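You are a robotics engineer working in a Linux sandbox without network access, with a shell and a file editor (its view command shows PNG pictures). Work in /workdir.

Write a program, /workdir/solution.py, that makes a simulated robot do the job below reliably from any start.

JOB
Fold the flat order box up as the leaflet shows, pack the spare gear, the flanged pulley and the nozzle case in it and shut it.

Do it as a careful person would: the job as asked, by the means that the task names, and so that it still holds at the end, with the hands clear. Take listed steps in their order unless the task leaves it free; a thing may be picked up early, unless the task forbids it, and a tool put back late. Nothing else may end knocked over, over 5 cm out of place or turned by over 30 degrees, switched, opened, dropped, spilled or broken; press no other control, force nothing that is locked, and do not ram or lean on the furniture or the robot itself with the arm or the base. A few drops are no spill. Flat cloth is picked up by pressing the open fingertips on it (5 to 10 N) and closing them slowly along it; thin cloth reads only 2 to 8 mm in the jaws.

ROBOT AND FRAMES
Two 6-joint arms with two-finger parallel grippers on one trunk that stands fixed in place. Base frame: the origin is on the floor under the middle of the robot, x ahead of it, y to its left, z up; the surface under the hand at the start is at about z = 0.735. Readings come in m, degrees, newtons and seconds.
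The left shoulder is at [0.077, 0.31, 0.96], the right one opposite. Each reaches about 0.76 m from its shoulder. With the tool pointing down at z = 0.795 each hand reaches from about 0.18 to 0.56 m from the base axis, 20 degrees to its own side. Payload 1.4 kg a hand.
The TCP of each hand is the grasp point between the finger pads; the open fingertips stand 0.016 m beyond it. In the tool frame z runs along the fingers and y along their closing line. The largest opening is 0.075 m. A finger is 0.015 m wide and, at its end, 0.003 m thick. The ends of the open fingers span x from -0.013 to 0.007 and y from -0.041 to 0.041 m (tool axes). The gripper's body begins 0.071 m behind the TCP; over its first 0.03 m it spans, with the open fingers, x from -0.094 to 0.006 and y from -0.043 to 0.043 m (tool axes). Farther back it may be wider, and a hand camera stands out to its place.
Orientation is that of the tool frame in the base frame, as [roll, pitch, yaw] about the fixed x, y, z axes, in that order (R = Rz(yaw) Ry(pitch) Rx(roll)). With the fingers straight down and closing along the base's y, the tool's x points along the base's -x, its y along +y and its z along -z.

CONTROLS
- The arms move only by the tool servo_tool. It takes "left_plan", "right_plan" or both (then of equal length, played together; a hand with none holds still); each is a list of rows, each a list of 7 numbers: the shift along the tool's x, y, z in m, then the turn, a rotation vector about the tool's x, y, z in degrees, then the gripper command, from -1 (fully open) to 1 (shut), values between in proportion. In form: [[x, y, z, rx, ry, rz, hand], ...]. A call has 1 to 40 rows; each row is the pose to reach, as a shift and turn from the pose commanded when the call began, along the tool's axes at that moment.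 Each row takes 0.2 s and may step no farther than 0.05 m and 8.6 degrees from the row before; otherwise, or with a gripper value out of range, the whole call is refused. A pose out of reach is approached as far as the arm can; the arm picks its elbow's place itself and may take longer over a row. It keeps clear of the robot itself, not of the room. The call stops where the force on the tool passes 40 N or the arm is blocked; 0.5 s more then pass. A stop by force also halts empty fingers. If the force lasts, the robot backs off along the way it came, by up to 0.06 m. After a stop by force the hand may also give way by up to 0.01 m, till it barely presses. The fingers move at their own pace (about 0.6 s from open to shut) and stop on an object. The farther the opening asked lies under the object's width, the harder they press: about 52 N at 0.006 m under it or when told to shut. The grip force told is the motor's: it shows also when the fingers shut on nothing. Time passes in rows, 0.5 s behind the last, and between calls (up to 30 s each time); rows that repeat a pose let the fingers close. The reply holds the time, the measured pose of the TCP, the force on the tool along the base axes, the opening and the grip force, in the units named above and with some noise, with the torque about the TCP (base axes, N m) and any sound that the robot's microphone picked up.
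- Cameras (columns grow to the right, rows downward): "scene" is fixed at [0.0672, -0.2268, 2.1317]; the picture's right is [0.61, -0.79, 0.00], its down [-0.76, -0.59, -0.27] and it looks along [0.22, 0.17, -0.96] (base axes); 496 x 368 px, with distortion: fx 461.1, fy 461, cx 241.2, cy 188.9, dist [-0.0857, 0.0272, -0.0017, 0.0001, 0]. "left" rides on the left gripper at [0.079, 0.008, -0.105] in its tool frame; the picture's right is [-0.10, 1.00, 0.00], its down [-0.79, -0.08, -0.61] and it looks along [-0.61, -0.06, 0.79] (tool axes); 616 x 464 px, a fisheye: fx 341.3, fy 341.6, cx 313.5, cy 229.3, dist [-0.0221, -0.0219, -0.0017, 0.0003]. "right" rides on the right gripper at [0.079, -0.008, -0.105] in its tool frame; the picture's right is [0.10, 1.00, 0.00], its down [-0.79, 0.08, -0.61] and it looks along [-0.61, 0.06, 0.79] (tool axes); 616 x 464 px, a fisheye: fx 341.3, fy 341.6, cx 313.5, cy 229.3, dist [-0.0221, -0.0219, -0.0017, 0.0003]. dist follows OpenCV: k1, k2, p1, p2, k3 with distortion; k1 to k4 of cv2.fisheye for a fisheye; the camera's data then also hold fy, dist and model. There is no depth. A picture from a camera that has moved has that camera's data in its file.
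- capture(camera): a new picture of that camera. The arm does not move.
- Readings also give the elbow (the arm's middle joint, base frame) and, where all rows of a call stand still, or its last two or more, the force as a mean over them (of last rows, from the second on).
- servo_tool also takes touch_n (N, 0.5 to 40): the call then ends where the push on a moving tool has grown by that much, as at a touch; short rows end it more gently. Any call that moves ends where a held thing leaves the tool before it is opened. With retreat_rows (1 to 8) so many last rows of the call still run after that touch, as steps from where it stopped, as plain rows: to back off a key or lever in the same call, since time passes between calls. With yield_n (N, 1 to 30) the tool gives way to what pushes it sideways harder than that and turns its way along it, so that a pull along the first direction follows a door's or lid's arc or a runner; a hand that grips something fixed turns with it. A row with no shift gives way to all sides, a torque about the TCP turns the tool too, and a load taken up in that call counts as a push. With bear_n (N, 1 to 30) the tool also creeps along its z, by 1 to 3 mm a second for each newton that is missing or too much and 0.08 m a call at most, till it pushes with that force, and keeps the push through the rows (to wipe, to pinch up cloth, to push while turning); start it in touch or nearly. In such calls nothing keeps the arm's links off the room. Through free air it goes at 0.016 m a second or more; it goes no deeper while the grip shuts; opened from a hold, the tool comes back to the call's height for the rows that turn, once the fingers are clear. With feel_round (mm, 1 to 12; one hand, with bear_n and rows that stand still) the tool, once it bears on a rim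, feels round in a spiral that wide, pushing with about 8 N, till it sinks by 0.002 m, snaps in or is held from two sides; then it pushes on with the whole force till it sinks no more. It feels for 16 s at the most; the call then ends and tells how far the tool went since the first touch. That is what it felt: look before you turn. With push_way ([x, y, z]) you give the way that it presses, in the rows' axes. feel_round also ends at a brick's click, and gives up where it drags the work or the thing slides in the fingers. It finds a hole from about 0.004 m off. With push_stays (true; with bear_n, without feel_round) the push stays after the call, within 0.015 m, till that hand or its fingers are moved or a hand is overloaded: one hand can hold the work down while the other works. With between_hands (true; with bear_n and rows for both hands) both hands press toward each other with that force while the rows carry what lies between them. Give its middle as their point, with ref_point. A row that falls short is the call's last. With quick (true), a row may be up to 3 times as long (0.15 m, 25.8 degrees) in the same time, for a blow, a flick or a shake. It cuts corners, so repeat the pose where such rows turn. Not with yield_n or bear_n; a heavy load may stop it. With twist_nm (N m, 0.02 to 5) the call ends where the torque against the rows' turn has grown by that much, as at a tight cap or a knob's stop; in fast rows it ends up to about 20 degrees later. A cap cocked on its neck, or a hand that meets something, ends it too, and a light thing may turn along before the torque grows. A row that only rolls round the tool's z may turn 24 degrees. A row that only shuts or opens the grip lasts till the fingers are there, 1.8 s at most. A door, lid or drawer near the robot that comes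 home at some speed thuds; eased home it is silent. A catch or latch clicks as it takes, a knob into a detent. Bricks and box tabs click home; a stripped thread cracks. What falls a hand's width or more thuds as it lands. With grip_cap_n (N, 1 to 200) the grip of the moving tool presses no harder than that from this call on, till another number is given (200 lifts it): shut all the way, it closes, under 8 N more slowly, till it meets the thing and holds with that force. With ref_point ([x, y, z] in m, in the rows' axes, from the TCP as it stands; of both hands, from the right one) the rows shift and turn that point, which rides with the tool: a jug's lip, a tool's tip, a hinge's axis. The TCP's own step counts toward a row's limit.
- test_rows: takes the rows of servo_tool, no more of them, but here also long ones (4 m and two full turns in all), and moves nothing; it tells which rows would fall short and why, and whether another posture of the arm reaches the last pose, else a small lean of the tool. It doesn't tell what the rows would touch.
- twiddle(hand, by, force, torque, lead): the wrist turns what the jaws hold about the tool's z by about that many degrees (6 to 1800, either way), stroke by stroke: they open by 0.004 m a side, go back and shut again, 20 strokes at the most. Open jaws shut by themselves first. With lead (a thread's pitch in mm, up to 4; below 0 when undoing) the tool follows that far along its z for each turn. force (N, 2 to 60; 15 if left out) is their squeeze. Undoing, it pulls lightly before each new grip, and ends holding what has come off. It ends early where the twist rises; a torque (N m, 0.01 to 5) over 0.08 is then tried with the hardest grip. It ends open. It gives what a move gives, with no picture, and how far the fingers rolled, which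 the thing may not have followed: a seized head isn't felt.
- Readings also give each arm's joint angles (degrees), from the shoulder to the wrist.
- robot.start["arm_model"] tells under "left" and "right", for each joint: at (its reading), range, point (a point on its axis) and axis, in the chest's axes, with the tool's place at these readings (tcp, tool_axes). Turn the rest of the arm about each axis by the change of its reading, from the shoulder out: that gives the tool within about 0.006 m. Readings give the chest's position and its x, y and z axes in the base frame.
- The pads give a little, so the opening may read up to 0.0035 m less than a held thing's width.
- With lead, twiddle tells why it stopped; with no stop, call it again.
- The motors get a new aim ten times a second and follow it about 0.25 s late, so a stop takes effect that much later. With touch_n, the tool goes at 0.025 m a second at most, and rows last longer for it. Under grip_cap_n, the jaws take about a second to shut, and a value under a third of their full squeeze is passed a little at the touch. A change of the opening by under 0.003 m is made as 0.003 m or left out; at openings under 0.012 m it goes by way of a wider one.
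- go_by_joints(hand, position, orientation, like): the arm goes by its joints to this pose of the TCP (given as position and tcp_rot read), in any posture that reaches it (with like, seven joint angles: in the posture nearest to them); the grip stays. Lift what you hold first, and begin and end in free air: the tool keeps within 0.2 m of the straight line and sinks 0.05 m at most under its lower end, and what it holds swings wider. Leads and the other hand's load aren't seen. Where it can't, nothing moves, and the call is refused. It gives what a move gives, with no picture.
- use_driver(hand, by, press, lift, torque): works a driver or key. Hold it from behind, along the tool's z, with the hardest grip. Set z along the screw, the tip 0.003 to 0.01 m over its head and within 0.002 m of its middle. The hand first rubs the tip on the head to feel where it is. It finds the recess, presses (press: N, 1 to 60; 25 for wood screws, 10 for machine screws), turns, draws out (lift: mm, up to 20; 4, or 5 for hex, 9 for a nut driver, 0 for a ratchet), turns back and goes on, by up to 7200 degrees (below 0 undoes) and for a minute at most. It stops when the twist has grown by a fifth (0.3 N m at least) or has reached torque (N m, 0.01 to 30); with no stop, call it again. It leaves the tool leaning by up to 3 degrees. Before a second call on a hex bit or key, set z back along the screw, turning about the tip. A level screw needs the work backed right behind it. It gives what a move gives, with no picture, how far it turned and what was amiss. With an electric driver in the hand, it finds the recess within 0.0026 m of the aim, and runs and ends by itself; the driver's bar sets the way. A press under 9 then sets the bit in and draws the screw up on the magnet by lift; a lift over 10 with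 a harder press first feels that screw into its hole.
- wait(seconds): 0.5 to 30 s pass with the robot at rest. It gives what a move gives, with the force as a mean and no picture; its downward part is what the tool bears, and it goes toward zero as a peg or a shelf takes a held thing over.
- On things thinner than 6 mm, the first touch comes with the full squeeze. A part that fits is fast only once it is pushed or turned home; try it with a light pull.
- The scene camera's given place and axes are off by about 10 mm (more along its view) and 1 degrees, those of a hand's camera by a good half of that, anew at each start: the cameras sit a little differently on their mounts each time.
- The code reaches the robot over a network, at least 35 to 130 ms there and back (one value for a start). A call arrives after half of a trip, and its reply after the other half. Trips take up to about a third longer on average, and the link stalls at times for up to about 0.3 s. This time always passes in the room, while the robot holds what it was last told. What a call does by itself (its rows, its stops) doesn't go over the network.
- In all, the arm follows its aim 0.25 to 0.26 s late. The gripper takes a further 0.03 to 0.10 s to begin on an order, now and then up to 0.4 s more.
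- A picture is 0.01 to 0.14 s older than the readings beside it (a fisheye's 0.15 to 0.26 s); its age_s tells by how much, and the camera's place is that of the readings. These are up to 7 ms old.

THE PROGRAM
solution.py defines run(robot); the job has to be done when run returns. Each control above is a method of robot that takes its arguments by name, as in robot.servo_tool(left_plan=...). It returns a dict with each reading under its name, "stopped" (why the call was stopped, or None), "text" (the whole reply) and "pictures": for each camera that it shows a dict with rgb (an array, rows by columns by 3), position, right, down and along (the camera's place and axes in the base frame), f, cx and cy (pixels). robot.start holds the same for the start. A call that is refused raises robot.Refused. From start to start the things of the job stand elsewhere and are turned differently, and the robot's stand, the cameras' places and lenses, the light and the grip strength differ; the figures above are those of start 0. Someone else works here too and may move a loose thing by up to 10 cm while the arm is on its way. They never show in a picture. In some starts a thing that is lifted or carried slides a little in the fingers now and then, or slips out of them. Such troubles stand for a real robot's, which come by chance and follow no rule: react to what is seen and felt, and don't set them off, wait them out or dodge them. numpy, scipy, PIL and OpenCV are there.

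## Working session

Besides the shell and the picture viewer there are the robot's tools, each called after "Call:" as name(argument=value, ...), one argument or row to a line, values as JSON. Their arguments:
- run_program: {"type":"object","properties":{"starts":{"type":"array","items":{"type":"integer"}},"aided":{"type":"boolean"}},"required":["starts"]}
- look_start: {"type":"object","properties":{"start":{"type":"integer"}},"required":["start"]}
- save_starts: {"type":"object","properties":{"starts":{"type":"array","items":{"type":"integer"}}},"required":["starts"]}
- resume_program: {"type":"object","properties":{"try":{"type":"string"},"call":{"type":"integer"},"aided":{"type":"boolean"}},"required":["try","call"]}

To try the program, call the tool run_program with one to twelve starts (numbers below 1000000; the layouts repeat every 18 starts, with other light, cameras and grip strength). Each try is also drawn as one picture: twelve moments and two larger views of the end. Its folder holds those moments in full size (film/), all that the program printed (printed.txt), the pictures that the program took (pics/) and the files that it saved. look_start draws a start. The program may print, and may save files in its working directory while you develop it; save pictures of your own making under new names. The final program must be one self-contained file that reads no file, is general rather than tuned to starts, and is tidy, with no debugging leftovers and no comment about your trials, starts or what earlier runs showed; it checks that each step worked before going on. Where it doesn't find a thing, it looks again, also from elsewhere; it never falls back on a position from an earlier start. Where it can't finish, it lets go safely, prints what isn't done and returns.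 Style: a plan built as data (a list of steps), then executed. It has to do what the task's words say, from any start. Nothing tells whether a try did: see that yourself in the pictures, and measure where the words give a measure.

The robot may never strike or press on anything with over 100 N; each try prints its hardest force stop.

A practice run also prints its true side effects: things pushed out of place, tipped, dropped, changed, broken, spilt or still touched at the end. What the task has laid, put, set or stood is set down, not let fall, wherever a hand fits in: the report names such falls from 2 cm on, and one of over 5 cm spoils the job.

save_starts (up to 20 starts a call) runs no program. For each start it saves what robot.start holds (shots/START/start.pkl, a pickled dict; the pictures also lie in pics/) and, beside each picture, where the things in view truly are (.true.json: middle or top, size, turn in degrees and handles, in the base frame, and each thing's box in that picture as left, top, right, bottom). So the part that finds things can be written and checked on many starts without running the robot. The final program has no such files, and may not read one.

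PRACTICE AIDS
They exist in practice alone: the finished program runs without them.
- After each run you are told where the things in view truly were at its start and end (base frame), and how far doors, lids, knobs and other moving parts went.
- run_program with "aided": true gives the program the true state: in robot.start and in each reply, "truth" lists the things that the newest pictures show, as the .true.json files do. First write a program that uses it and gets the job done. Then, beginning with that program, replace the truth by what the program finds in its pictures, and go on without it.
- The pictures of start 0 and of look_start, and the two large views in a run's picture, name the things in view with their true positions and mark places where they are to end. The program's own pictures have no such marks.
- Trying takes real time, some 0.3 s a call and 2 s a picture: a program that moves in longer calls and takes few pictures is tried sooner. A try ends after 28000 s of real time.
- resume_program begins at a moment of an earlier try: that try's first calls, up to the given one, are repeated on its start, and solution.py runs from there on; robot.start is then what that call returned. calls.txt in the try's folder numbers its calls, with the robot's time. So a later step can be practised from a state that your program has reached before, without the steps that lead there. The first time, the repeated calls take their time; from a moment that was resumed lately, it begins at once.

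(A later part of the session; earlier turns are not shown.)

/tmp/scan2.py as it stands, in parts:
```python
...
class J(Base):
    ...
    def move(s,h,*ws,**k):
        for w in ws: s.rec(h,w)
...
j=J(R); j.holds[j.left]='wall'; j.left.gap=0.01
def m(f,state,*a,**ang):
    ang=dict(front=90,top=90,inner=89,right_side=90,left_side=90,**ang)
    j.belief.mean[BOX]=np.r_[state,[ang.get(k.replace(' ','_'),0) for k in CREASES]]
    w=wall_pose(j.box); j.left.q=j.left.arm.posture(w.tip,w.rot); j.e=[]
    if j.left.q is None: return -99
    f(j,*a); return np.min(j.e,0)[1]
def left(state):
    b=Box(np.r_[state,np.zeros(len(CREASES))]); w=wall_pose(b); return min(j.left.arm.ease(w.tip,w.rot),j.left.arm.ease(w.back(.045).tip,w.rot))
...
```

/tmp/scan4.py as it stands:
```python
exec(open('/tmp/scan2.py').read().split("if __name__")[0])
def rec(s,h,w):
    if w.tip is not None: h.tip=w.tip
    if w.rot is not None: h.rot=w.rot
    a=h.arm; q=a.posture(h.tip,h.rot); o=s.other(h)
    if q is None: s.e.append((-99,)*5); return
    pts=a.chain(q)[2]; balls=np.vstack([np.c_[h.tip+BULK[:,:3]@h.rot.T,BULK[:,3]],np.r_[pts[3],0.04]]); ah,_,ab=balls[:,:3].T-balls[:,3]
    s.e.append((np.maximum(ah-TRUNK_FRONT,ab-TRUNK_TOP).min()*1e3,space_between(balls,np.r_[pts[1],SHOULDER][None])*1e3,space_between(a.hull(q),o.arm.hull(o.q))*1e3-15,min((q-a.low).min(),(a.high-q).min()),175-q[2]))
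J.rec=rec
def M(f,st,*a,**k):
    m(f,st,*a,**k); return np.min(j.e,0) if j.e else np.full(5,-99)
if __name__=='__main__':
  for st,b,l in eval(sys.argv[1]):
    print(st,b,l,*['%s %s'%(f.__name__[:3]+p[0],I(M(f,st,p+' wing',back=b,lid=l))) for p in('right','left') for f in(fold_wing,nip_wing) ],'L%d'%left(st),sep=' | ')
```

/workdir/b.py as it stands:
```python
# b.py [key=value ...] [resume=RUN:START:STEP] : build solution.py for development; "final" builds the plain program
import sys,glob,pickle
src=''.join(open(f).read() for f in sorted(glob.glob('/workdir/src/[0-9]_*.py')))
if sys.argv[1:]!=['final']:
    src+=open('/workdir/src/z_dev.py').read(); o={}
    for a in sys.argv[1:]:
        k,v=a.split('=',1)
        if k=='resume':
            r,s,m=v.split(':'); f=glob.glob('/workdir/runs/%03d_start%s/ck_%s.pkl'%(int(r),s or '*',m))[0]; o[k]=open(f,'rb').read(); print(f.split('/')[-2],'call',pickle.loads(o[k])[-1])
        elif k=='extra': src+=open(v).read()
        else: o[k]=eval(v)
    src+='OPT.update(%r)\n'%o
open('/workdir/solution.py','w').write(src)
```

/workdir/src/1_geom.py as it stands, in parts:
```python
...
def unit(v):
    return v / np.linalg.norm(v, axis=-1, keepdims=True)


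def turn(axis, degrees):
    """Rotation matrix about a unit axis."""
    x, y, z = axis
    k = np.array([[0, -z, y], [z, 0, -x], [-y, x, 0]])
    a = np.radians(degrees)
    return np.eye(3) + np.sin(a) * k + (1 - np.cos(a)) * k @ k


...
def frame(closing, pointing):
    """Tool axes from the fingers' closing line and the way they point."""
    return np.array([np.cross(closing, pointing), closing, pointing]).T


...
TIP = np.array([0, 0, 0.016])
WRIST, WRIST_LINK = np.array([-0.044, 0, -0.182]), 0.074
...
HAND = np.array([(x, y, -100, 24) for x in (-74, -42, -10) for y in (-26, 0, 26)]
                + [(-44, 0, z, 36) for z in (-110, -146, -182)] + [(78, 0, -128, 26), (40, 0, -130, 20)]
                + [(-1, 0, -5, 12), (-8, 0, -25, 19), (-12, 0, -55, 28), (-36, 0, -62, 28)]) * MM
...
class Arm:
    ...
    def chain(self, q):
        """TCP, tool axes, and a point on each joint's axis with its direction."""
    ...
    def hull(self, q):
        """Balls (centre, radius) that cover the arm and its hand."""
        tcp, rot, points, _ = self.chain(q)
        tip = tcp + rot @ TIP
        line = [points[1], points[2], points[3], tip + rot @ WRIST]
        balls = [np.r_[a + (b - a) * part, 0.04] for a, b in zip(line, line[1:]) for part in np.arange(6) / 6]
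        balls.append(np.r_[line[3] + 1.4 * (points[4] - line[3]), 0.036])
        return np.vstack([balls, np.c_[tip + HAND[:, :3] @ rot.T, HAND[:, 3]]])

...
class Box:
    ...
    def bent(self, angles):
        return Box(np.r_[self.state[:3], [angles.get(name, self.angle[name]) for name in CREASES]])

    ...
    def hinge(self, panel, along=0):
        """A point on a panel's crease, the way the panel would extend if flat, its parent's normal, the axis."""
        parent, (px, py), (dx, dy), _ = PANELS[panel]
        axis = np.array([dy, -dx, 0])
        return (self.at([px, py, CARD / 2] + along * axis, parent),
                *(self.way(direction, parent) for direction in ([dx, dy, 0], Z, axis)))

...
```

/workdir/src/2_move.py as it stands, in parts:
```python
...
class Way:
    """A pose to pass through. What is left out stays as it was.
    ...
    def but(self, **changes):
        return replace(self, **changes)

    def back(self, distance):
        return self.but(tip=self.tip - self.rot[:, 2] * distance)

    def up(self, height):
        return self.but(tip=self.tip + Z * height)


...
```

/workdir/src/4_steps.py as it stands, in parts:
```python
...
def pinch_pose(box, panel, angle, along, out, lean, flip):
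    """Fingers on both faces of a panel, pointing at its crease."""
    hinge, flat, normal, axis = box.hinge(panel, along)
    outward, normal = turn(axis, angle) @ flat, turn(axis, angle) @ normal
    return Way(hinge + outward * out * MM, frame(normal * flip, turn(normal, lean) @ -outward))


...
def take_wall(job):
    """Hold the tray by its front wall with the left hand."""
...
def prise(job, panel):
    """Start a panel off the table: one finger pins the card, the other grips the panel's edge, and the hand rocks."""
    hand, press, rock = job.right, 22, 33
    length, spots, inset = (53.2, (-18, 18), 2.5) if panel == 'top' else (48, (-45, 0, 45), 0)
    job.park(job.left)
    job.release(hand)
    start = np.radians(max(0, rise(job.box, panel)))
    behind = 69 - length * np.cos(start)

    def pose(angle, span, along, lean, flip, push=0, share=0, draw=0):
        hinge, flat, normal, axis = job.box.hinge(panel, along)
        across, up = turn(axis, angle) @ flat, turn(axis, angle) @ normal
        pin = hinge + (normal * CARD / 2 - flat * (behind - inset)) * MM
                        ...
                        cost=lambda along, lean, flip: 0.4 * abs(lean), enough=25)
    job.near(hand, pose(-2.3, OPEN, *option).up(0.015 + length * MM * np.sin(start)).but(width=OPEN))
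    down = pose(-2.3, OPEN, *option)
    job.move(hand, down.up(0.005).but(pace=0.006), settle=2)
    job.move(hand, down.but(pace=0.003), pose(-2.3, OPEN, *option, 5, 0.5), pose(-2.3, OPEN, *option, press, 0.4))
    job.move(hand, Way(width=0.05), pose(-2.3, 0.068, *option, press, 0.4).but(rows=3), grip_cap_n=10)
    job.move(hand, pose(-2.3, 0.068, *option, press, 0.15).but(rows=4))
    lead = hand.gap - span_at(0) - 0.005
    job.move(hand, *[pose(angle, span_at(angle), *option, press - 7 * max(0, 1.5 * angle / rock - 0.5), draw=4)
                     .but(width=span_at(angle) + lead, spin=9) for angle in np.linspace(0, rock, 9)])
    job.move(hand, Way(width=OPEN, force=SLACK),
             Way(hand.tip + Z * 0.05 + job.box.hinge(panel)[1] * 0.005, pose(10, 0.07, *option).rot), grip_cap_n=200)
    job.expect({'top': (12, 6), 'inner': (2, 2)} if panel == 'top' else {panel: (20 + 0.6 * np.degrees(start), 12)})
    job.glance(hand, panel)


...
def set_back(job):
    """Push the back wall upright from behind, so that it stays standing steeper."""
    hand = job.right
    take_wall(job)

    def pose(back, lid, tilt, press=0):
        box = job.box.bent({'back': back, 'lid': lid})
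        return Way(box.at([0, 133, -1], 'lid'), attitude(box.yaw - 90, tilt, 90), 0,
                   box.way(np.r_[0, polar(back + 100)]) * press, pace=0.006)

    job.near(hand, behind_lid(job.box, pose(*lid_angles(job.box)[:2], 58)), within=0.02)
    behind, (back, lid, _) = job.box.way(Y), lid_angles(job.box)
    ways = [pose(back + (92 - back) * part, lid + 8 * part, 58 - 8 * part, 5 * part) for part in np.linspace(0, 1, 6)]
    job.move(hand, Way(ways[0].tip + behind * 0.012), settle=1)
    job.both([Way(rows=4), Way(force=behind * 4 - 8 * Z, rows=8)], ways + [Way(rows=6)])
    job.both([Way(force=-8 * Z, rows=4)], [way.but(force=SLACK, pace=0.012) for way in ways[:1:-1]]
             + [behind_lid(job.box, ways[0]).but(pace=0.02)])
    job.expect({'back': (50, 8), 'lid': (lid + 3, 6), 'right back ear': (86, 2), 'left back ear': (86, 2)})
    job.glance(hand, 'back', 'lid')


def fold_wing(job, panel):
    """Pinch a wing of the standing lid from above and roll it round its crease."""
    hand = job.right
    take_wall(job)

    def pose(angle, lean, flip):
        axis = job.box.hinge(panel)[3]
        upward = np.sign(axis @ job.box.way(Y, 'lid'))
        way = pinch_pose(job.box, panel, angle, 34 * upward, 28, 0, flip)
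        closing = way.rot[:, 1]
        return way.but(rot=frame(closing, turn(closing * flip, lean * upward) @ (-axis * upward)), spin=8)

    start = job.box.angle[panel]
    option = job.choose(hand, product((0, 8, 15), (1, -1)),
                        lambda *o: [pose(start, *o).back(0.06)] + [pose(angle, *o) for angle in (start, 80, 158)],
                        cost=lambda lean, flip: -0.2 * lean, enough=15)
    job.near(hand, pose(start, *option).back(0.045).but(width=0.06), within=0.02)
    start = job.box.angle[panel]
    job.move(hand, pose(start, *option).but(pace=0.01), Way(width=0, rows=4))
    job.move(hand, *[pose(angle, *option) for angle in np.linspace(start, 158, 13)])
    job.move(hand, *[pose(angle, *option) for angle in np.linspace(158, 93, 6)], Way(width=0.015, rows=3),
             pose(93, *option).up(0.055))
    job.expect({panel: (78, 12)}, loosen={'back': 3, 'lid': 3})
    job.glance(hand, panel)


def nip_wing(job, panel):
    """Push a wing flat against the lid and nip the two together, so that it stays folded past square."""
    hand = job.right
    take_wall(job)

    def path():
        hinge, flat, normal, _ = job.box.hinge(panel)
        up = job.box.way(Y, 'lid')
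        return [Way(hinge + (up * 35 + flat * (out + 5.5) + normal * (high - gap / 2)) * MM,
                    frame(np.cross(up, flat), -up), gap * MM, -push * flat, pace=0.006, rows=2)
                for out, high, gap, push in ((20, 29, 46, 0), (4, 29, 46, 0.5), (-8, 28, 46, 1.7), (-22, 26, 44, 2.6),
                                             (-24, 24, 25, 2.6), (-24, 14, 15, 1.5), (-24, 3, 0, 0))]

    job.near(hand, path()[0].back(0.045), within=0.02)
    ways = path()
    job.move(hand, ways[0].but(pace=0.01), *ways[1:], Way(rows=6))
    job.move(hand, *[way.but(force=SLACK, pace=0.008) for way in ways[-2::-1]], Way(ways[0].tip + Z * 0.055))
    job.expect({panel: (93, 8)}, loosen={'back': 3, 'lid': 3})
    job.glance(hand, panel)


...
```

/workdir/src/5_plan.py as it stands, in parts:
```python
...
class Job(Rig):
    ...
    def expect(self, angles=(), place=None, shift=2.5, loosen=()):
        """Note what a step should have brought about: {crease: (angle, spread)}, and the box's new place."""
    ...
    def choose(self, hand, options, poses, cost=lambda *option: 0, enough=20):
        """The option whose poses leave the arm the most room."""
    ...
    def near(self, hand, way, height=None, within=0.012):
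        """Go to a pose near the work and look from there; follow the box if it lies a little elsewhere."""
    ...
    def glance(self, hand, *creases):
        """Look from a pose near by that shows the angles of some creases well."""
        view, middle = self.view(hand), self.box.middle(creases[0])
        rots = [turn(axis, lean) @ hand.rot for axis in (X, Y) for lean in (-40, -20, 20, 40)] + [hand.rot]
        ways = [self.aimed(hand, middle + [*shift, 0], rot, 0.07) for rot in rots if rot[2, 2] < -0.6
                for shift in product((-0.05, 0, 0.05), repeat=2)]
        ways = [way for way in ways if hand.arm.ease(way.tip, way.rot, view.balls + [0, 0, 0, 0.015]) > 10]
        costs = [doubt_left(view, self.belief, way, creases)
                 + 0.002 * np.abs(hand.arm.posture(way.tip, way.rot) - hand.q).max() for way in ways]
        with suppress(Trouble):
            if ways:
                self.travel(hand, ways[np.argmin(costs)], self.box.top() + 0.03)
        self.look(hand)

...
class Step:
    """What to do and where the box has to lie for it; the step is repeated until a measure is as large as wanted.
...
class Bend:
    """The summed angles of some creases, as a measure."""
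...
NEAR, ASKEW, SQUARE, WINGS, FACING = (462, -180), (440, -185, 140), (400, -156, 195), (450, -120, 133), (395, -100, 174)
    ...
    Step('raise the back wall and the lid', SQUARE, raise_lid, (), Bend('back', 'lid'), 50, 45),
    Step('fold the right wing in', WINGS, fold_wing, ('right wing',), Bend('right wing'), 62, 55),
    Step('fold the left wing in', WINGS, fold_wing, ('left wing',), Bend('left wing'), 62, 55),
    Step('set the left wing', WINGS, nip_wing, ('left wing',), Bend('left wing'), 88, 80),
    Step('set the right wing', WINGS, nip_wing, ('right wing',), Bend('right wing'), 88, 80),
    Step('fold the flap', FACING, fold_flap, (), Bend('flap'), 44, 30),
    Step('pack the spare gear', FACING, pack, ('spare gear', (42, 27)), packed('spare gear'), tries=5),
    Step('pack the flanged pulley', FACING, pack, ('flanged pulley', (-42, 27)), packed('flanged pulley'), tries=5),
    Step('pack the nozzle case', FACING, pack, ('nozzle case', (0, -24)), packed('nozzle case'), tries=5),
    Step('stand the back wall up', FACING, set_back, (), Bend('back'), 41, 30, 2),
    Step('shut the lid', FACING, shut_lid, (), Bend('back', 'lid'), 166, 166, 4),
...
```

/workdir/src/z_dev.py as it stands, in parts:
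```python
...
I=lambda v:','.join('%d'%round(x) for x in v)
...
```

```bash
cd /workdir; python3 - <<'E'
p='src/1_geom.py'; s=open(p).read()
old=s[s.index("        tcp, rot, points, _ = self.chain(q)\n        tip = tcp + rot @ TIP\n        line"):s.index("        return np.vstack([balls, np.c_[tip + HAND")]
new='''        tcp, rot, (foot, shoulder, elbow, wrist, knuckle, _), _ = self.chain(q)
        tip = tcp + rot @ TIP
        crook = elbow + 0.06 * np.cross(unit(wrist - elbow), unit(np.cross(Z, shoulder - foot)))
        line = np.c_[[shoulder, elbow, crook, wrist, tip + rot @ WRIST], [0.04, 0.04, 0.055, 0.04, 0.04]]
        balls = [ball for a, b in zip(line, line[1:]) for ball in np.linspace(a, b, 6, endpoint=False)]
        balls.append(np.r_[line[-1, :3] + 1.45 * (knuckle - line[-1, :3]), 0.036])
'''
s=s.replace(old,new); open(p,'w').write(s)
p='src/5_plan.py'; s=open(p).read()
s=s.replace("view.balls + [0, 0, 0, 0.015]) > 10]","view.balls + [0, 0, 0, 0.025]) > 10]")
s=s.replace("""    Step('fold the right wing in',""","""    Step('stand the back wall up', SQUARE, set_back, (), Bend('back', 'lid'), 72, 60, 2),
    Step('fold the right wing in',""")
s=s.replace("Step('stand the back wall up', FACING","Step('stand the back wall up again', FACING")
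open(p,'w').write(s)
p='src/z_dev.py'; s=open(p).read()
open(p,'w').write(s)
E
sed -i 's/20<=N\[.JOB.\]\[0\].index<=22/N["PLAN"][N["JOB"][0].index].action is N["pack"]/' dry.py; python3 b.py verbose=0; python3 dry.py 23 | cut -c1-250
```

```text
dry run: calls 246

00 find the box 
01 start the right side  # right 20 0,0,120,0 # right 12 -45,0,-1 # right 11 -45,0,-1
02 start the left side  # right 15 42,0,-15,-1 # right 25 0,0,-1 ** travel r {'f+1/right side': 5} # right 25 0,0,-1
03 fold the left side up  # right 15 80,0,0,-1 # right 20 0,0,0,1
04 fold the right side up  # right 20 0,-10,0,-1
05 fold the right front ear in
06 fold the right back ear in 
07 fold the left back ear in 
08 fold the left front ear in 
09 start the inner wall  # right 25 -18,0,1
10 curl the inner wall up 
11 lift the front wall 
12 roll the front wall over th
13 press the tabs home  # left 18 180,20,90
14 raise the back wall and the # right 15 50,-45,1 ** call 176 apart 23
15 stand the back wall up  RECOVER ['the right hand cannot reach [0.457, -0.368, 0.813]'] RECOVER ['the right hand cannot reach [0.457, -0.368, 0.813]'] RECOVER ['the right hand cannot reach [0.457, -0.368, 0.813]'] RECOVER ['the right hand cannot re
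```

```bash
cd /workdir; sed -i "s/Step('stand the back wall up', SQUARE/Step('stand the back wall up', FACING/" src/5_plan.py; python3 b.py verbose=0; python3 dry.py 23 | cut -c1-250 | tail -15; python3 /tmp/scan4.py "[(s,b,l) for s in ((450,-120,133),(462,-120,133),(465,-105,133),(475,-100,133)) for b,l in ((30,30),(37,35),(45,38))]"
```

```text
12 roll the front wall over th
13 press the tabs home  # left 18 180,20,90
14 raise the back wall and the # right 15 50,-45,1 ** call 176 apart 23
15 stand the back wall up  ** travel r {'f+1/flap': 2, 'f-1/flap': 2}
16 fold the right wing in  # right -3 0,-1 ** call 192 apart 12 ** call 193 apart 12
17 fold the left wing in  # right 11 0,1
18 set the left wing 
19 set the right wing 
20 fold the flap  # right 15 -25,-55,1
21 pack the spare gear  # left 12 40,15,180
22 pack the flanged pulley  # left 12 48,30,180
23 pack the nozzle case  # left 12 111,15,180
24 stand the back wall up agai
25 shut the lid 
26 press the lid home  LEFT []
(450, -120, 133) | 30 | 30 | folr -2,44,110,14,14 | nipr 0,54,159,15,15 | foll 72,120,113,24,29 | nipl 78,122,167,46,46 | L37
(450, -120, 133) | 37 | 35 | folr 15,99,28,30,33 | nipr 29,112,100,22,33 | foll 115,181,68,18,46 | nipl 113,164,141,33,60 | L37
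(450, -120, 133) | 45 | 38 | folr 47,130,-1,25,50 | nipr 49,160,41,23,50 | foll 155,204,54,18,66 | nipl 148,207,114,19,75 | L37
(462, -120, 133) | 30 | 30 | folr -2,54,109,15,15 | nipr 0,63,159,16,16 | foll 84,129,113,23,31 | nipl 90,134,167,45,49 | L31
(462, -120, 133) | 37 | 35 | folr 15,109,27,29,34 | nipr 29,121,98,20,35 | foll 132,193,82,22,50 | nipl 125,175,141,32,63 | L31
(462, -120, 133) | 45 | 38 | folr 47,140,-1,24,51 | nipr 49,168,40,22,53 | foll 167,216,54,17,69 | nipl 160,218,114,18,79 | L31
(465, -105, 133) | 30 | 30 | folr -2,64,106,18,18 | nipr 0,74,155,18,18 | foll 87,135,113,26,33 | nipl 93,139,167,47,48 | L35
(465, -105, 133) | 37 | 35 | folr 15,119,23,29,37 | nipr 29,132,94,23,37 | foll 130,199,70,16,51 | nipl 128,182,141,33,63 | L35
(465, -105, 133) | 45 | 38 | folr 47,151,-5,23,54 | nipr 49,181,35,24,55 | foll 170,220,56,16,71 | nipl 163,226,114,18,80 | L35
(475, -100, 133) | 30 | 30 | folr -2,75,104,19,19 | nipr 1,82,152,20,20 | foll 97,144,113,26,35 | nipl 103,150,167,47,50 | L32
(475, -100, 133) | 37 | 35 | folr 15,130,22,29,39 | nipr 30,143,92,22,39 | foll 145,210,84,23,54 | nipl 138,193,141,32,65 | L32
(475, -100, 133) | 45 | 38 | folr 47,162,-6,22,57 | nipr 49,192,33,23,58 | foll 180,231,57,15,74 | nipl 173,237,114,16,83 | L32
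```

```bash
cd /workdir; cat > /tmp/scan5.py <<'E'
exec(open('/tmp/scan4.py').read().split("if __name__")[0].replace('.split("',"XX") if 0 else open('/tmp/scan2.py').read().split("if __name__")[0])
src=open('/tmp/scan4.py').read(); exec(src[src.index('def rec'):src.rindex('if __name__')])
for st in ((450,-120,133),(460,-130,125),(465,-140,133),(465,-120,140)):
  for b,l in ((27,28),(45,38)):
    m(fold_wing,st,'right wing',back=b,lid=l); e=np.array(j.e); print(st,b,l,j.chosen,'L%d'%left(st))
    for k in (0,2,3): print('    ',I(e[[0,1,3,5,7,9,11,13,15,-3,-1],k]))
E
python3 /tmp/scan5.py
```

```text
(450, -120, 133) 27 28 (np.float64(-16.2670382276896), (0, -1)) L37
     21,-16,-16,-3,6,-12,-18,-12,-1,-19,36
     215,189,189,168,142,138,138,152,168,137,131
     12,7,7,14,19,23,24,24,20,24,34
(450, -120, 133) 45 38 (np.float64(1.9221532238077736), (0, -1)) L37
     92,47,47,54,80,64,56,58,60,56,110
     54,46,46,18,-1,2,20,37,77,10,15
     30,33,33,40,38,37,37,37,39,37,25
(460, -130, 125) 27 28 (np.float64(-18.52105044282304), (0, -1)) L20
     21,-16,-16,-2,-1,-18,-18,-12,-1,-19,36
     186,168,168,141,124,125,126,148,168,123,114
     16,12,12,18,23,25,25,23,18,25,36
(460, -130, 125) 45 38 (np.float64(-7.710664627944272), (0, -1)) L20
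     92,47,47,66,85,66,56,58,60,58,111
     33,23,23,-4,-16,-8,10,34,67,-1,5
     30,41,41,39,37,36,36,37,39,36,24
(465, -140, 133) 27 28 (np.float64(-16.2670382276896), (0, -1)) L21
     21,-16,-16,12,21,3,-12,-12,-1,-6,36
     215,189,189,165,141,138,138,152,168,137,132
     12,6,6,13,19,24,26,26,24,25,36
(465, -140, 133) 45 38 (np.float64(7.133461216301845), (0, -1)) L21
     92,47,47,59,95,79,64,58,62,70,111
     61,50,50,21,6,7,20,38,76,16,17
     28,28,28,40,38,37,36,37,38,36,24
(465, -120, 140) 27 28 (np.float64(-16.2670382276896), (0, -1)) L36
     21,-16,-16,14,31,22,5,-5,-1,12,36
     214,189,189,177,150,142,142,154,168,144,140
     10,6,6,13,20,26,29,30,29,28,38
(465, -120, 140) 45 38 (15, (0, -1)) L36
     92,47,47,54,96,89,72,63,65,79,111
     74,63,63,33,17,15,23,39,71,23,24
     20,20,20,40,38,37,36,36,37,36,24
```

```bash
cd /workdir; cat > /tmp/scan6.py <<'E'
exec(open('/tmp/scan2.py').read().split("if __name__")[0])
for w in (128,134,140,146):
  for y in (-100,-125,-150):
    print(w,y,end=': ')
    for x in (440,460,480):
        st=(x,y,w); r=[min(m(f,st,p+' wing',back=b,lid=l) for b,l in((36,33),(45,38))) for p in ('right','left') for f in(fold_wing,nip_wing)]
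        print(x,I(r),'L%d'%left(st),end=' | ')
    print()
E
python3 /tmp/scan6.py
```

```text
128 -100: 440 -18,23,11,23 L43 | 460 -18,21,19,21 L35 | 480 -17,17,16,19 L24 | 
128 -125: 440 -11,23,12,22 L35 | 460 -11,23,19,20 L25 | 480 -9,24,16,18 L12 | 
128 -150: 440 -4,23,21,22 L25 | 460 -3,23,19,20 L12 | 480 -99,-99,-99,-99 L-99 | 
134 -100: 440 -4,23,19,20 L47 | 460 -4,23,17,18 L40 | 480 -3,20,14,15 L31 | 
134 -125: 440 3,20,19,20 L40 | 460 3,17,17,17 L31 | 480 4,15,14,14 L20 | 
134 -150: 440 7,14,16,19 L31 | 460 8,11,14,16 L20 | 480 10,9,13,13 L4 | 
140 -100: 440 9,14,16,17 L51 | 460 9,11,14,14 L44 | 480 9,8,11,10 L36 | 
140 -125: 440 13,7,13,16 L44 | 460 13,5,10,13 L36 | 480 12,2,10,9 L27 | 
140 -150: 440 13,0,8,16 L35 | 460 9,-2,5,12 L26 | 480 9,-4,5,8 L14 | 
146 -100: 440 12,0,7,13 L54 | 460 9,-2,6,9 L47 | 480 9,-4,6,3 L40 | 
146 -125: 440 9,-7,2,12 L47 | 460 9,-8,2,8 L40 | 480 6,-10,2,3 L31 | 
146 -150: 440 7,-14,1,12 L39 | 460 3,-16,-3,7 L31 | 480 0,-17,-3,1 L20 | 
```

```bash
cd /workdir; python3 - <<'E'
p='src/4_steps.py'; s=open(p).read()
old=s[s.index('def fold_wing'):s.index('def nip_wing')]
new='''def fold_wing(job, panel):
    """Pinch a wing of the standing lid from above, lean the lid back from the other arm, and roll the wing over."""
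    hand = job.right
    take_wall(job)

    def pose(angle, lean, flip, slope=70):
        box = job.box.bent({'back': min(job.box.angle['back'], slope - job.box.angle['lid'])})
        axis = box.hinge(panel)[3]
        upward = np.sign(axis @ box.way(Y, 'lid'))
        way = pinch_pose(box, panel, angle, 34 * upward, 28, 0, flip)
        closing = way.rot[:, 1]
        return way.but(rot=frame(closing, turn(closing * flip, lean * upward) @ (-axis * upward)), spin=8)

    def entry(*option):
        return pose(job.box.angle[panel], *option, slope=180).but(width=0.06, pace=0.01)

    option = job.choose(hand, product((0, 8, 15), (1, -1)),
                        lambda *o: [entry(*o).back(0.06), entry(*o), pose(80, *o), pose(158, *o)],
                        cost=lambda lean, flip: -0.2 * lean, enough=15)
    job.near(hand, entry(*option).back(0.045), within=0.02)
    job.move(hand, entry(*option), Way(width=0, rows=4))
    job.move(hand, *[pose(angle, *option) for angle in np.linspace(job.box.angle[panel], 158, 13)])
    job.move(hand, *[pose(angle, *option) for angle in np.linspace(158, 93, 6)], Way(width=0.015, rows=3),
             pose(93, *option).up(0.06))
    job.expect({panel: (78, 12)}, loosen={'back': 3, 'lid': 3})
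    job.glance(hand, panel)


'''
s=s.replace(old,new).replace("job.expect({'back': (50, 8), 'lid': (lid + 3, 6)","job.expect({'back': (45, 8), 'lid': (lid + 3, 6)")
open(p,'w').write(s)
p='src/5_plan.py'; s=open(p).read()
a=s.index("    Step('fold the left wing in'"); b=s.index("    Step('fold the flap'")
s=s[:a]+"""    Step('set the right wing', WINGS, nip_wing, ('right wing',), Bend('right wing'), 88, 80),
    Step('fold the left wing in', WINGS, fold_wing, ('left wing',), Bend('left wing'), 62, 55),
    Step('set the left wing', WINGS, nip_wing, ('left wing',), Bend('left wing'), 88, 80),
"""+s[b:]
open(p,'w').write(s)
E
python3 b.py verbose=0; python3 dry.py 23 | cut -c1-250 | tail -13; python3 /tmp/scan4.py "[(s,b,l) for s in ((450,-120,133),(450,-120,139),(450,-120,127)) for b,l in ((37,35),(45,38))]"; python3 lg.py 99 30 1:3 | cut -c1-200;python3 lg.py 99 33 2:3 | cut -c1-200
```

```text
14 raise the back wall and the # right 15 50,-45,1 ** call 176 apart 23
15 stand the back wall up  ** travel r {'f+1/flap': 2, 'f-1/flap': 2}
16 fold the right wing in  # right 15 15,-1 ** travel r {'f-1/flap': 7}
17 set the right wing 
18 fold the left wing in  # right 15 0,1 ** travel r {'f+1/flap': 6}
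19 set the left wing 
20 fold the flap  # right 15 -25,-55,1
21 pack the spare gear  # left 12 40,15,180
22 pack the flanged pulley  # left 12 48,30,180
23 pack the nozzle case  # left 12 111,15,180
24 stand the back wall up agai
25 shut the lid 
26 press the lid home  LEFT []
(450, -120, 133) | 37 | 35 | folr 10,90,38,30,30 | nipr 29,112,100,22,33 | foll 107,171,76,18,43 | nipl 113,164,141,33,60 | L37
(450, -120, 133) | 45 | 38 | folr -3,103,15,24,31 | nipr 49,160,41,23,50 | foll 117,161,106,16,45 | nipl 148,207,114,19,75 | L37
(450, -120, 139) | 37 | 35 | folr 10,88,53,25,25 | nipr 29,96,116,10,31 | foll 126,180,84,13,46 | nipl 126,173,141,29,66 | L41
(450, -120, 139) | 45 | 38 | folr -3,88,29,24,25 | nipr 49,144,56,14,48 | foll 128,177,101,8,49 | nipl 157,213,114,16,81 | L41
(450, -120, 127) | 37 | 35 | folr 10,96,25,31,35 | nipr 29,123,81,33,35 | foll 98,167,79,21,43 | nipl 101,157,141,36,53 | L31
(450, -120, 127) | 45 | 38 | folr 8,95,23,29,35 | nipr 49,172,24,28,53 | foll 100,157,94,18,42 | nipl 139,204,114,22,70 | L31
01 start the right side (call 22, 55s)
r25 n86 .85 | E 10,-2,0
r35 n136 .89 rs~19 | rs=20 | E 10,-1,0
r37 n98 .87 | E 10,-1,0
r45 n148 .92 rs~34 | @457,-191,210 rs=34 | E 10,-3,0
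02 start the left side (call 45, 115s)
r47 n122 .84 | E 10,-2,0
r55 n109 .86 rs~36 | @431,-187,140 | E 12,-2,0
r57 n91 .84 | E 11,-2,0
!! stopped in row 1 (right hand): the force on the tool passed its limit at 40 N (the readings are from after the stop); the commanded pose is now the measured one
RECOVER ['a move was stopped: stopped in row 1 (right hand): the force on the tool passed its limit at 40 N (the readings are from after the stop); the commanded pose is 
r72 n165 .89 ls~2 | E 9,-2,0
r72 n165 .90 ls~3 | E 11,-2,0
r75 n92 .84 | E 10,-2,-1
r85 n134 .88 ls~19 | ls=21 | E 9,-2,-1
r87 n105 .83 | E 9,-2,-1
!! stopped in row 1 (right hand): the force on the tool passed its limit at 40 N (the readings are from after the stop); the commanded pose is now the measured one
RECOVER ['a move was stopped: stopped in row 1 (right hand): the force on the tool passed its limit at 40 N (the readings are from after the stop); the commanded pose is 
r102 n165 .88 ls~23 | @425,-187,140 | E 11,-1,0
r102 n165 .88 ls~23 | E 11,-1,0
r105 n107 .84 ls~19 | E 10,-1,0
!! stopped in row 1 (right hand): the force on the tool passed its limit at 40 N (the readings are from after the stop); the commanded pose is now the measured one
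RECOVER ['a move was stopped: stopped in row 1 (right hand): the force on the tool passed its limit at 40 N (the readings are from after the stop); the commanded pose is 
r120 n165 .88 ls~21 | E 9,-2,0
r120 n165 .87 ls~21 | E 11,-2,0
r123 n103 .87 | E 10,-1,0
r133 n143 .87 ls~35 | ls=36 | E 11,-3,-1
03 fold the left side up (call 133, 283s)
r135 n129 .86 | E 10,-2,-1
l143 n144 .93 rs~83 | @391,-153,195 rs=79 | E 13,-2,0 rs+4
r146 n130 .92 rs~45 | rs=45 | E 9,-1,0
r148 n113 .85 | E 10,-2,0
r158 n127 .92 ls~84 lfe~-13(6) lbe~-11 | ls=85 lfe=-10 lbe=-10 | E 10,-3,-1 lfe-4
02 start the left side (call 43, 114s)
r45 n136 .81 | E -3,2,0
r52 n121 .82 rs~36 | @445,-188,141 | E -3,0,0
r54 n104 .83 | E -3,1,0
!! stopped in row 1 (right hand): the force on the tool passed its limit at 40 N (the readings are from after the stop); the commanded pose is now the measured one
RECOVER ['a move was stopped: stopped in row 1 (right hand): the force on the tool passed its limit at 40 N (the readings are from after the stop); the commanded pose is 
r69 n172 .92 ls~2 | @443,-186,141 | E -4,2,1
r69 n172 .92 ls~2 | E -3,1,1
r72 n101 .88 | E -3,1,0
!! stopped in row 1 (right hand): the force on the tool passed its limit at 40 N (the readings are from after the stop); the commanded pose is now the measured one
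RECOVER ['a move was stopped: stopped in row 1 (right hand): the force on the tool passed its limit at 40 N (the readings are from after the stop); the commanded pose is 
r87 n173 .90 ls~1 | @439,-185,142 | E -3,2,0
r87 n173 .90 ls~2 | E -2,1,0
r90 n101 .86 | E -3,1,-1
r100 n161 .92 ls~19 | ls=21 | E -2,2,0
r102 n113 .83 | E -3,2,0
!! stopped in row 5 (right hand): the force on the tool passed its limit at 40 N (the readings are from after the stop); the commanded pose is now the measured one
RECOVER ['a move was stopped: stopped in row 5 (right hand): the force on the tool passed its limit at 40 N (the readings are from after the stop); the commanded pose is 
r119 n172 .89 ls~21 | @433,-182,142 | E -4,2,0
r119 n172 .90 ls~22 | E -2,0,0
r122 n117 .81 | E -4,1,0
r132 n151 .91 ls~37 | ls=37 | E -3,0,0
03 fold the left side up (call 132, 288s)
r134 n142 .87 | E -3,0,-1
l142 n143 .91 rs~87 | @409,-154,195 rs=79 | E -5,1,0 rs+9
r145 n147 .86 rs~45 | rs=45 | E -5,2,0
r147 n111 .87 | E -4,2,0
r162 n157 .91 ls~90 lfe~-21 lbe~-22 | ls=90 lfe=-22 lbe=-22 | E -5,2,-1
```

```bash
cd /workdir; sed -i 's/def pose(angle, lean, flip, slope=70)/def pose(angle, lean, flip, slope=73)/; s/lambda \*o: \[entry(\*o).back(0.06), entry(\*o), pose(80, \*o), pose(158, \*o)\],/lambda *o: [entry(*o).back(0.06), entry(*o)] + [pose(a, *o) for a in range(8, 159, 25)],/' src/4_steps.py; python3 b.py verbose=1 stop=3 resume=99:30:02;  python3 /tmp/scan4.py "[(s,b,l) for s in ((450,-120,133),(450,-120,127)) for b,l in ((37,35),(45,38))]" 2>&1 | tail -4
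```

```text
099_start30 call 45
(450, -120, 133) | 37 | 35 | folr 15,99,28,29,33 | nipr 29,112,100,22,33 | foll 115,181,68,17,46 | nipl 113,164,141,33,60 | L37
(450, -120, 133) | 45 | 38 | folr 15,102,23,28,34 | nipr 49,160,41,23,50 | foll 126,171,94,18,50 | nipl 148,207,114,19,75 | L37
(450, -120, 127) | 37 | 35 | folr 15,105,14,29,38 | nipr 29,123,81,33,35 | foll 106,177,73,18,46 | nipl 101,157,141,36,53 | L31
(450, -120, 127) | 45 | 38 | folr 27,93,29,30,37 | nipr 49,172,24,28,53 | foll 112,167,84,18,47 | nipl 139,204,114,22,70 | L31
```

Call:
resume_program(
  try="099_start30",
  call=45,
  aided=true,
)

```text
start 30: the program ran to its end; ended at 262 s after 76 calls; force stops 2, the hardest at 40 N; side effects: none; picture: runs/101_start30/film.png
truly, at the start (base frame, m): flat order box middle [0.458, -0.189, 0.736], turned -150.0 degrees; spare gear middle [0.406, 0.13, 0.754], turned -88.0 degrees; flat order box inside top [0.459, -0.191, 0.738], turned -150.0 degrees; flanged pulley middle [0.489, 0.132, 0.754], turned -88.0 degrees; nozzle case middle [0.572, 0.135, 0.754], turned -84.0 degrees; flat order box right front ear middle [0.307, -0.158, 0.736], turned to -0.0 degrees (shut 90.0, open 0.0); flat order box right side middle [0.358, -0.247, 0.736], turned to 0.0 degrees (shut 90.0, open 0.0); flat order box front wall middle [0.408, -0.102, 0.736], turned to -0.0 degrees (shut 90.0, open 0.0); flat order box wall top middle [0.394, -0.078, 0.736], turned to -0.0 degrees (shut 90.0, open 0.0); flat order box inner wall middle [0.381, -0.055, 0.736], turned to 0.0 degrees (shut 90.0, open 0.0); order board middle [0.484, 0.132, 0.74], turned -88.0 degrees; flat order box right back ear middle [0.409, -0.334, 0.736], turned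 to 0.0 degrees (shut 90.0, open 0.0); flat order box left front ear middle [0.507, -0.043, 0.736], turned to -0.0 degrees (shut 90.0, open 0.0); flat order box back wall middle [0.509, -0.276, 0.736], turned to -0.0 degrees (shut 90.0, open 0.0); flat order box left side middle [0.559, -0.131, 0.736], turned to 0.0 degrees (shut 90.0, open 0.0); flat order box right lid wing middle [0.467, -0.414, 0.736], turned to 0.0 degrees (shut 90.0, open 0.0)
truly, at the end (base frame, m): flat order box middle [0.431, -0.184, 0.737], turned 143.0 degrees; spare gear middle [0.406, 0.13, 0.754], turned -88.0 degrees; flat order box inside top [0.43, -0.186, 0.738], turned 143.0 degrees; flanged pulley middle [0.489, 0.132, 0.754], turned -88.0 degrees; nozzle case middle [0.572, 0.135, 0.754], turned -84.0 degrees; flat order box left back ear middle [0.46, -0.33, 0.752], turned to 0.3 degrees (shut 90.0, open 0.0); flat order box left side middle [0.52, -0.25, 0.752], turned to 38.9 degrees (shut 90.0, open 0.0); flat order box left lid wing middle [0.397, -0.407, 0.737], turned to 0.1 degrees (shut 90.0, open 0.0); flat order box back wall middle [0.371, -0.265, 0.737], turned to -0.0 degrees (shut 90.0, open 0.0); flat order box left front ear middle [0.581, -0.168, 0.752], turned to 0.2 degrees (shut 90.0, open 0.0); flat order box lid middle [0.314, -0.342, 0.737], turned to -0.0 degrees (shut 90.0, open 0.0); flat order box front wall middle [0.491, -0.103, 0.737], turned to 0.2 degrees (shut 90.0, open 0.0); flat order box wall top middle [0.508, -0.082, 0.737], turned to -0.0 degrees (shut 90.0, open 0.0); flat order box right back ear middle [0.282, -0.198, 0.75], turned to 0.0 degrees (shut 90.0, open 0.0); flat order box right side middle [0.342, -0.118, 0.75], turned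 to 33.7 degrees (shut 90.0, open 0.0); flat order box inner wall middle [0.524, -0.06, 0.737], turned to -0.0 degrees (shut 90.0, open 0.0)
truly, parts that move: flat order box right front ear turns from 90 (shut) to 0 (open) degrees: -0 at the start, -0 to -0 on the way, -0 at the end; flat order box right side turns from 90 (shut) to 0 (open) degrees: 0 at the start, 0 to 73.4 on the way, 33.7 at the end; flat order box front wall turns from 90 (shut) to 0 (open) degrees: -0 at the start, -0 to 0.3 on the way, 0.2 at the end; flat order box wall top turns from 90 (shut) to 0 (open) degrees: -0 at the start, -0 to -0 on the way, -0 at the end; flat order box inner wall turns from 90 (shut) to 0 (open) degrees: 0 at the start, 0 to 0 on the way, -0 at the end; flat order box right back ear turns from 90 (shut) to 0 (open) degrees: 0 at the start, 0 to 0 on the way, 0 at the end; flat order box left front ear turns from 90 (shut) to 0 (open) degrees: -0 at the start, -0 to 0.3 on the way, 0.2 at the end; flat order box back wall turns from 90 (shut) to 0 (open) degrees: -0 at the start, -0 to 0.2 on the way, -0 at the end
```

```bash
cd /workdir; cut -c1-130 runs/101_start30/log.txt | sed -n 12,90p
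```

```text
  r58 n110 .84 rs~33 |  | E 11,-2,-1 
   # right 25 0,0,-1
     r -109,-2,20 e 1,2,-3 F 0,0,-3 R -4,-1,0 w75 
  r60 n91 .83  |  | E 10,-3,-1 
     r -108,-1,9 e 0,1,-3 F 0,0,-2 R 4,1,0 w75 
     r -107,0,7 e -1,0,0 F 0,0,-1 R -2,0,1 w75 
     r -107,0,5 e -1,0,2 F 0,0,-1 R -4,0,0 w75 
     r -108,0,5 e 0,0,-4 F 0,0,-25 R 1,1,27 w74 
     r -107,-2,5 e 3,2,-4 F 0,0,-24 R -2,-1,23 w70 @437,-187,143 
     r -107,-2,5 e 3,2,-4 F 0,0,-23 R 1,0,22 w70 
   !! stopped in row 8 (right hand): the force on the tool passed its limit at 40 N (the readings are from after the stop); the co
     r -103,0,13 e 0,0,0 F 0,0,0 R 2,1,0 w65 ls=7 
  RECOVER ['a move was stopped: stopped in row 8 (right hand): the force on the tool passed its limit at 40 N (the readings are fr
     l 379,-298,184 e 0,0,0 F 0,0,0 R -1,0,0 w75 
     l 379,-298,184 e 0,0,0 F 0,0,0 R 0,0,1 w75 
     r -105,-1,14 e 2,1,0 F 0,0,0 R 0,0,1 w75 
     r -91,4,47 e 0,-4,5 F 2,0,5 R 4,1,0 w75 
     r -90,5,61 e -1,-5,6 F 2,-1,6 R 1,0,-2 w75 
     l 379,-298,184 e -1,0,1 F 0,0,3 R 1,0,-1 w75 
     r 19,25,186 e 1,2,2 F 0,0,-1 R 6,1,0 w75 
  r77 n170 .91 ls~9 |  | E 9,-1,-1 
  r77 n170 .91 ls~9 |  | E 9,-1,-1 
     r -16,307,216 e 0,1,-1 F 0,0,-1 R 5,-1,0 w75 
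   # right 25 0,0,-1
     r -109,-2,23 e 1,2,1 F 0,0,-2 R -4,-1,0 w75 
  r80 n92 .85  |  | E 9,-1,-1 
     r -108,-2,8 e 1,2,-1 F 0,0,-2 R -1,0,1 w75 
     r -105,3,4 e -3,-3,3 F 0,0,0 R -4,-1,0 w75 
     r -106,1,5 e -1,-1,1 F 0,0,-1 R -7,-1,0 w75 
     r -109,-3,5 e 2,3,-3 F 0,0,-25 R 0,0,25 w74 
     r -108,-3,5 e 4,3,-4 F 0,0,-23 R 5,0,23 w68 
     r -108,-3,5 e 5,3,-4 F 0,0,-23 R 2,0,23 w68 
     r -100,-3,22 e 4,3,-2 F 5,0,-13 R 6,-3,14 w58 ls=57 
     r -101,1,70 e 0,-1,0 F 0,0,-1 R -6,-2,0 w75 @433,-185,143 ls=25 
     r -145,61,77 e -1,-2,2 F 0,0,2 R 3,0,0 w75 
  r90 n135 .85 ls~25 |  | E 11,-2,0 
   # right 25 0,0,-1
     r -105,-1,40 e 1,1,-3 F 0,0,-1 R 3,0,1 w75 
  r92 n106 .84  |  | E 11,-2,0 
     r -105,-1,8 e 2,1,-1 F 0,0,-2 R 0,0,2 w75 
     r -103,1,6 e 0,-1,1 F 0,0,-1 R 2,0,0 w75 
     r -103,1,6 e -1,-1,1 F 0,0,0 R -1,0,0 w75 
     r -104,1,5 e 0,-1,-3 F 0,0,-24 R 1,1,26 w75 
   !! stopped in row 1 (right hand): the force on the tool passed its limit at 40 N (the readings are from after the stop); the co
     r -99,7,2 e 0,0,0 F 0,0,0 R 3,0,0 w72 
  RECOVER ['a move was stopped: stopped in row 1 (right hand): the force on the tool passed its limit at 40 N (the readings are fr
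     l 371,-304,186 e 0,0,0 F 0,0,0 R 0,0,1 w75 
     l 371,-304,186 e 0,0,0 F 0,0,0 R 0,0,0 w75 
     r -104,1,2 e 6,6,0 F 1,1,-1 R 1,0,0 w75 @431,-185,143 
     r -103,4,35 e 2,2,7 F 0,0,5 R 0,0,-1 w75 
     r -103,5,60 e 2,1,7 F 1,0,8 R 1,0,-2 w75 
     l 373,-304,186 e 0,0,-1 F 0,0,-2 R 1,0,0 w75 
     r 20,27,186 e -1,-1,1 F 0,0,1 R 4,1,0 w75 
  r107 n170 .91 ls~26 |  | E 10,-1,0 
  r107 n170 .91 ls~26 |  | E 11,-2,0 
     r -14,305,215 e -1,1,0 F 0,0,0 R 3,0,2 w75 
   # right 25 0,0,-1
     r -104,-2,39 e 1,2,-1 F 0,0,-1 R 0,0,1 w75 
  r110 n105 .87  |  | E 11,-1,0 
     r -104,-1,8 e 1,1,-2 F 0,0,0 R 1,0,2 w75 
     r -102,1,5 e -1,-1,2 F 0,0,-1 R -4,-2,1 w75 
     r -102,1,4 e -1,-1,2 F 0,0,1 R -2,0,0 w75 
     r -102,1,4 e -1,-1,-3 F 0,0,-25 R -4,-1,24 w74 
     r -102,0,5 e 3,0,-3 F 0,0,-23 R 3,-1,22 w68 @433,-185,143 
     r -102,0,5 e 3,0,-3 F 0,0,-22 R -3,0,23 w68 
     r -90,-1,21 e 0,1,-2 F 4,0,-14 R 4,-2,14 w52 ls=82 
     r -94,2,67 e -1,-2,1 F 0,0,0 R -6,-1,0 w75 @431,-184,143 ls=39 
     r -141,62,79 e -2,-2,3 F 0,0,3 R 7,-1,-1 w75 
  r120 n141 .87 ls~38 |  | E 11,-3,0 
03 fold the left side up (call 120, 259s) 
TROUBLE )][:1],job.changes()) File "solution.py", line 2082, in work undone = [plan[k] for k in dropwhile(lambda k: perform(job, *
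```

```bash
cd /workdir; python3 - <<'E'
p='src/4_steps.py'; s=open(p).read()
s=s.replace("""    hand, press, rock = job.right, 22, 33
    length, spots, inset = (53.2, (-18, 18), 2.5) if panel == 'top' else (48, (-45, 0, 45), 0)
""","""    hand, rock = job.right, 33
    length, spots, inset, press = (53.2, (-18, 18), 2.5, 22) if panel == 'top' else (48, (-45, 0, 45), 0, 19)
""")
s=s.replace("press - 7 * max(0, 1.5 * angle / rock - 0.5), draw=4)","np.interp(angle, (11, rock), (press, 15)), draw=4)")
open(p,'w').write(s)
E
python3 b.py verbose=1 stop=3
```

```text
(no output)
```

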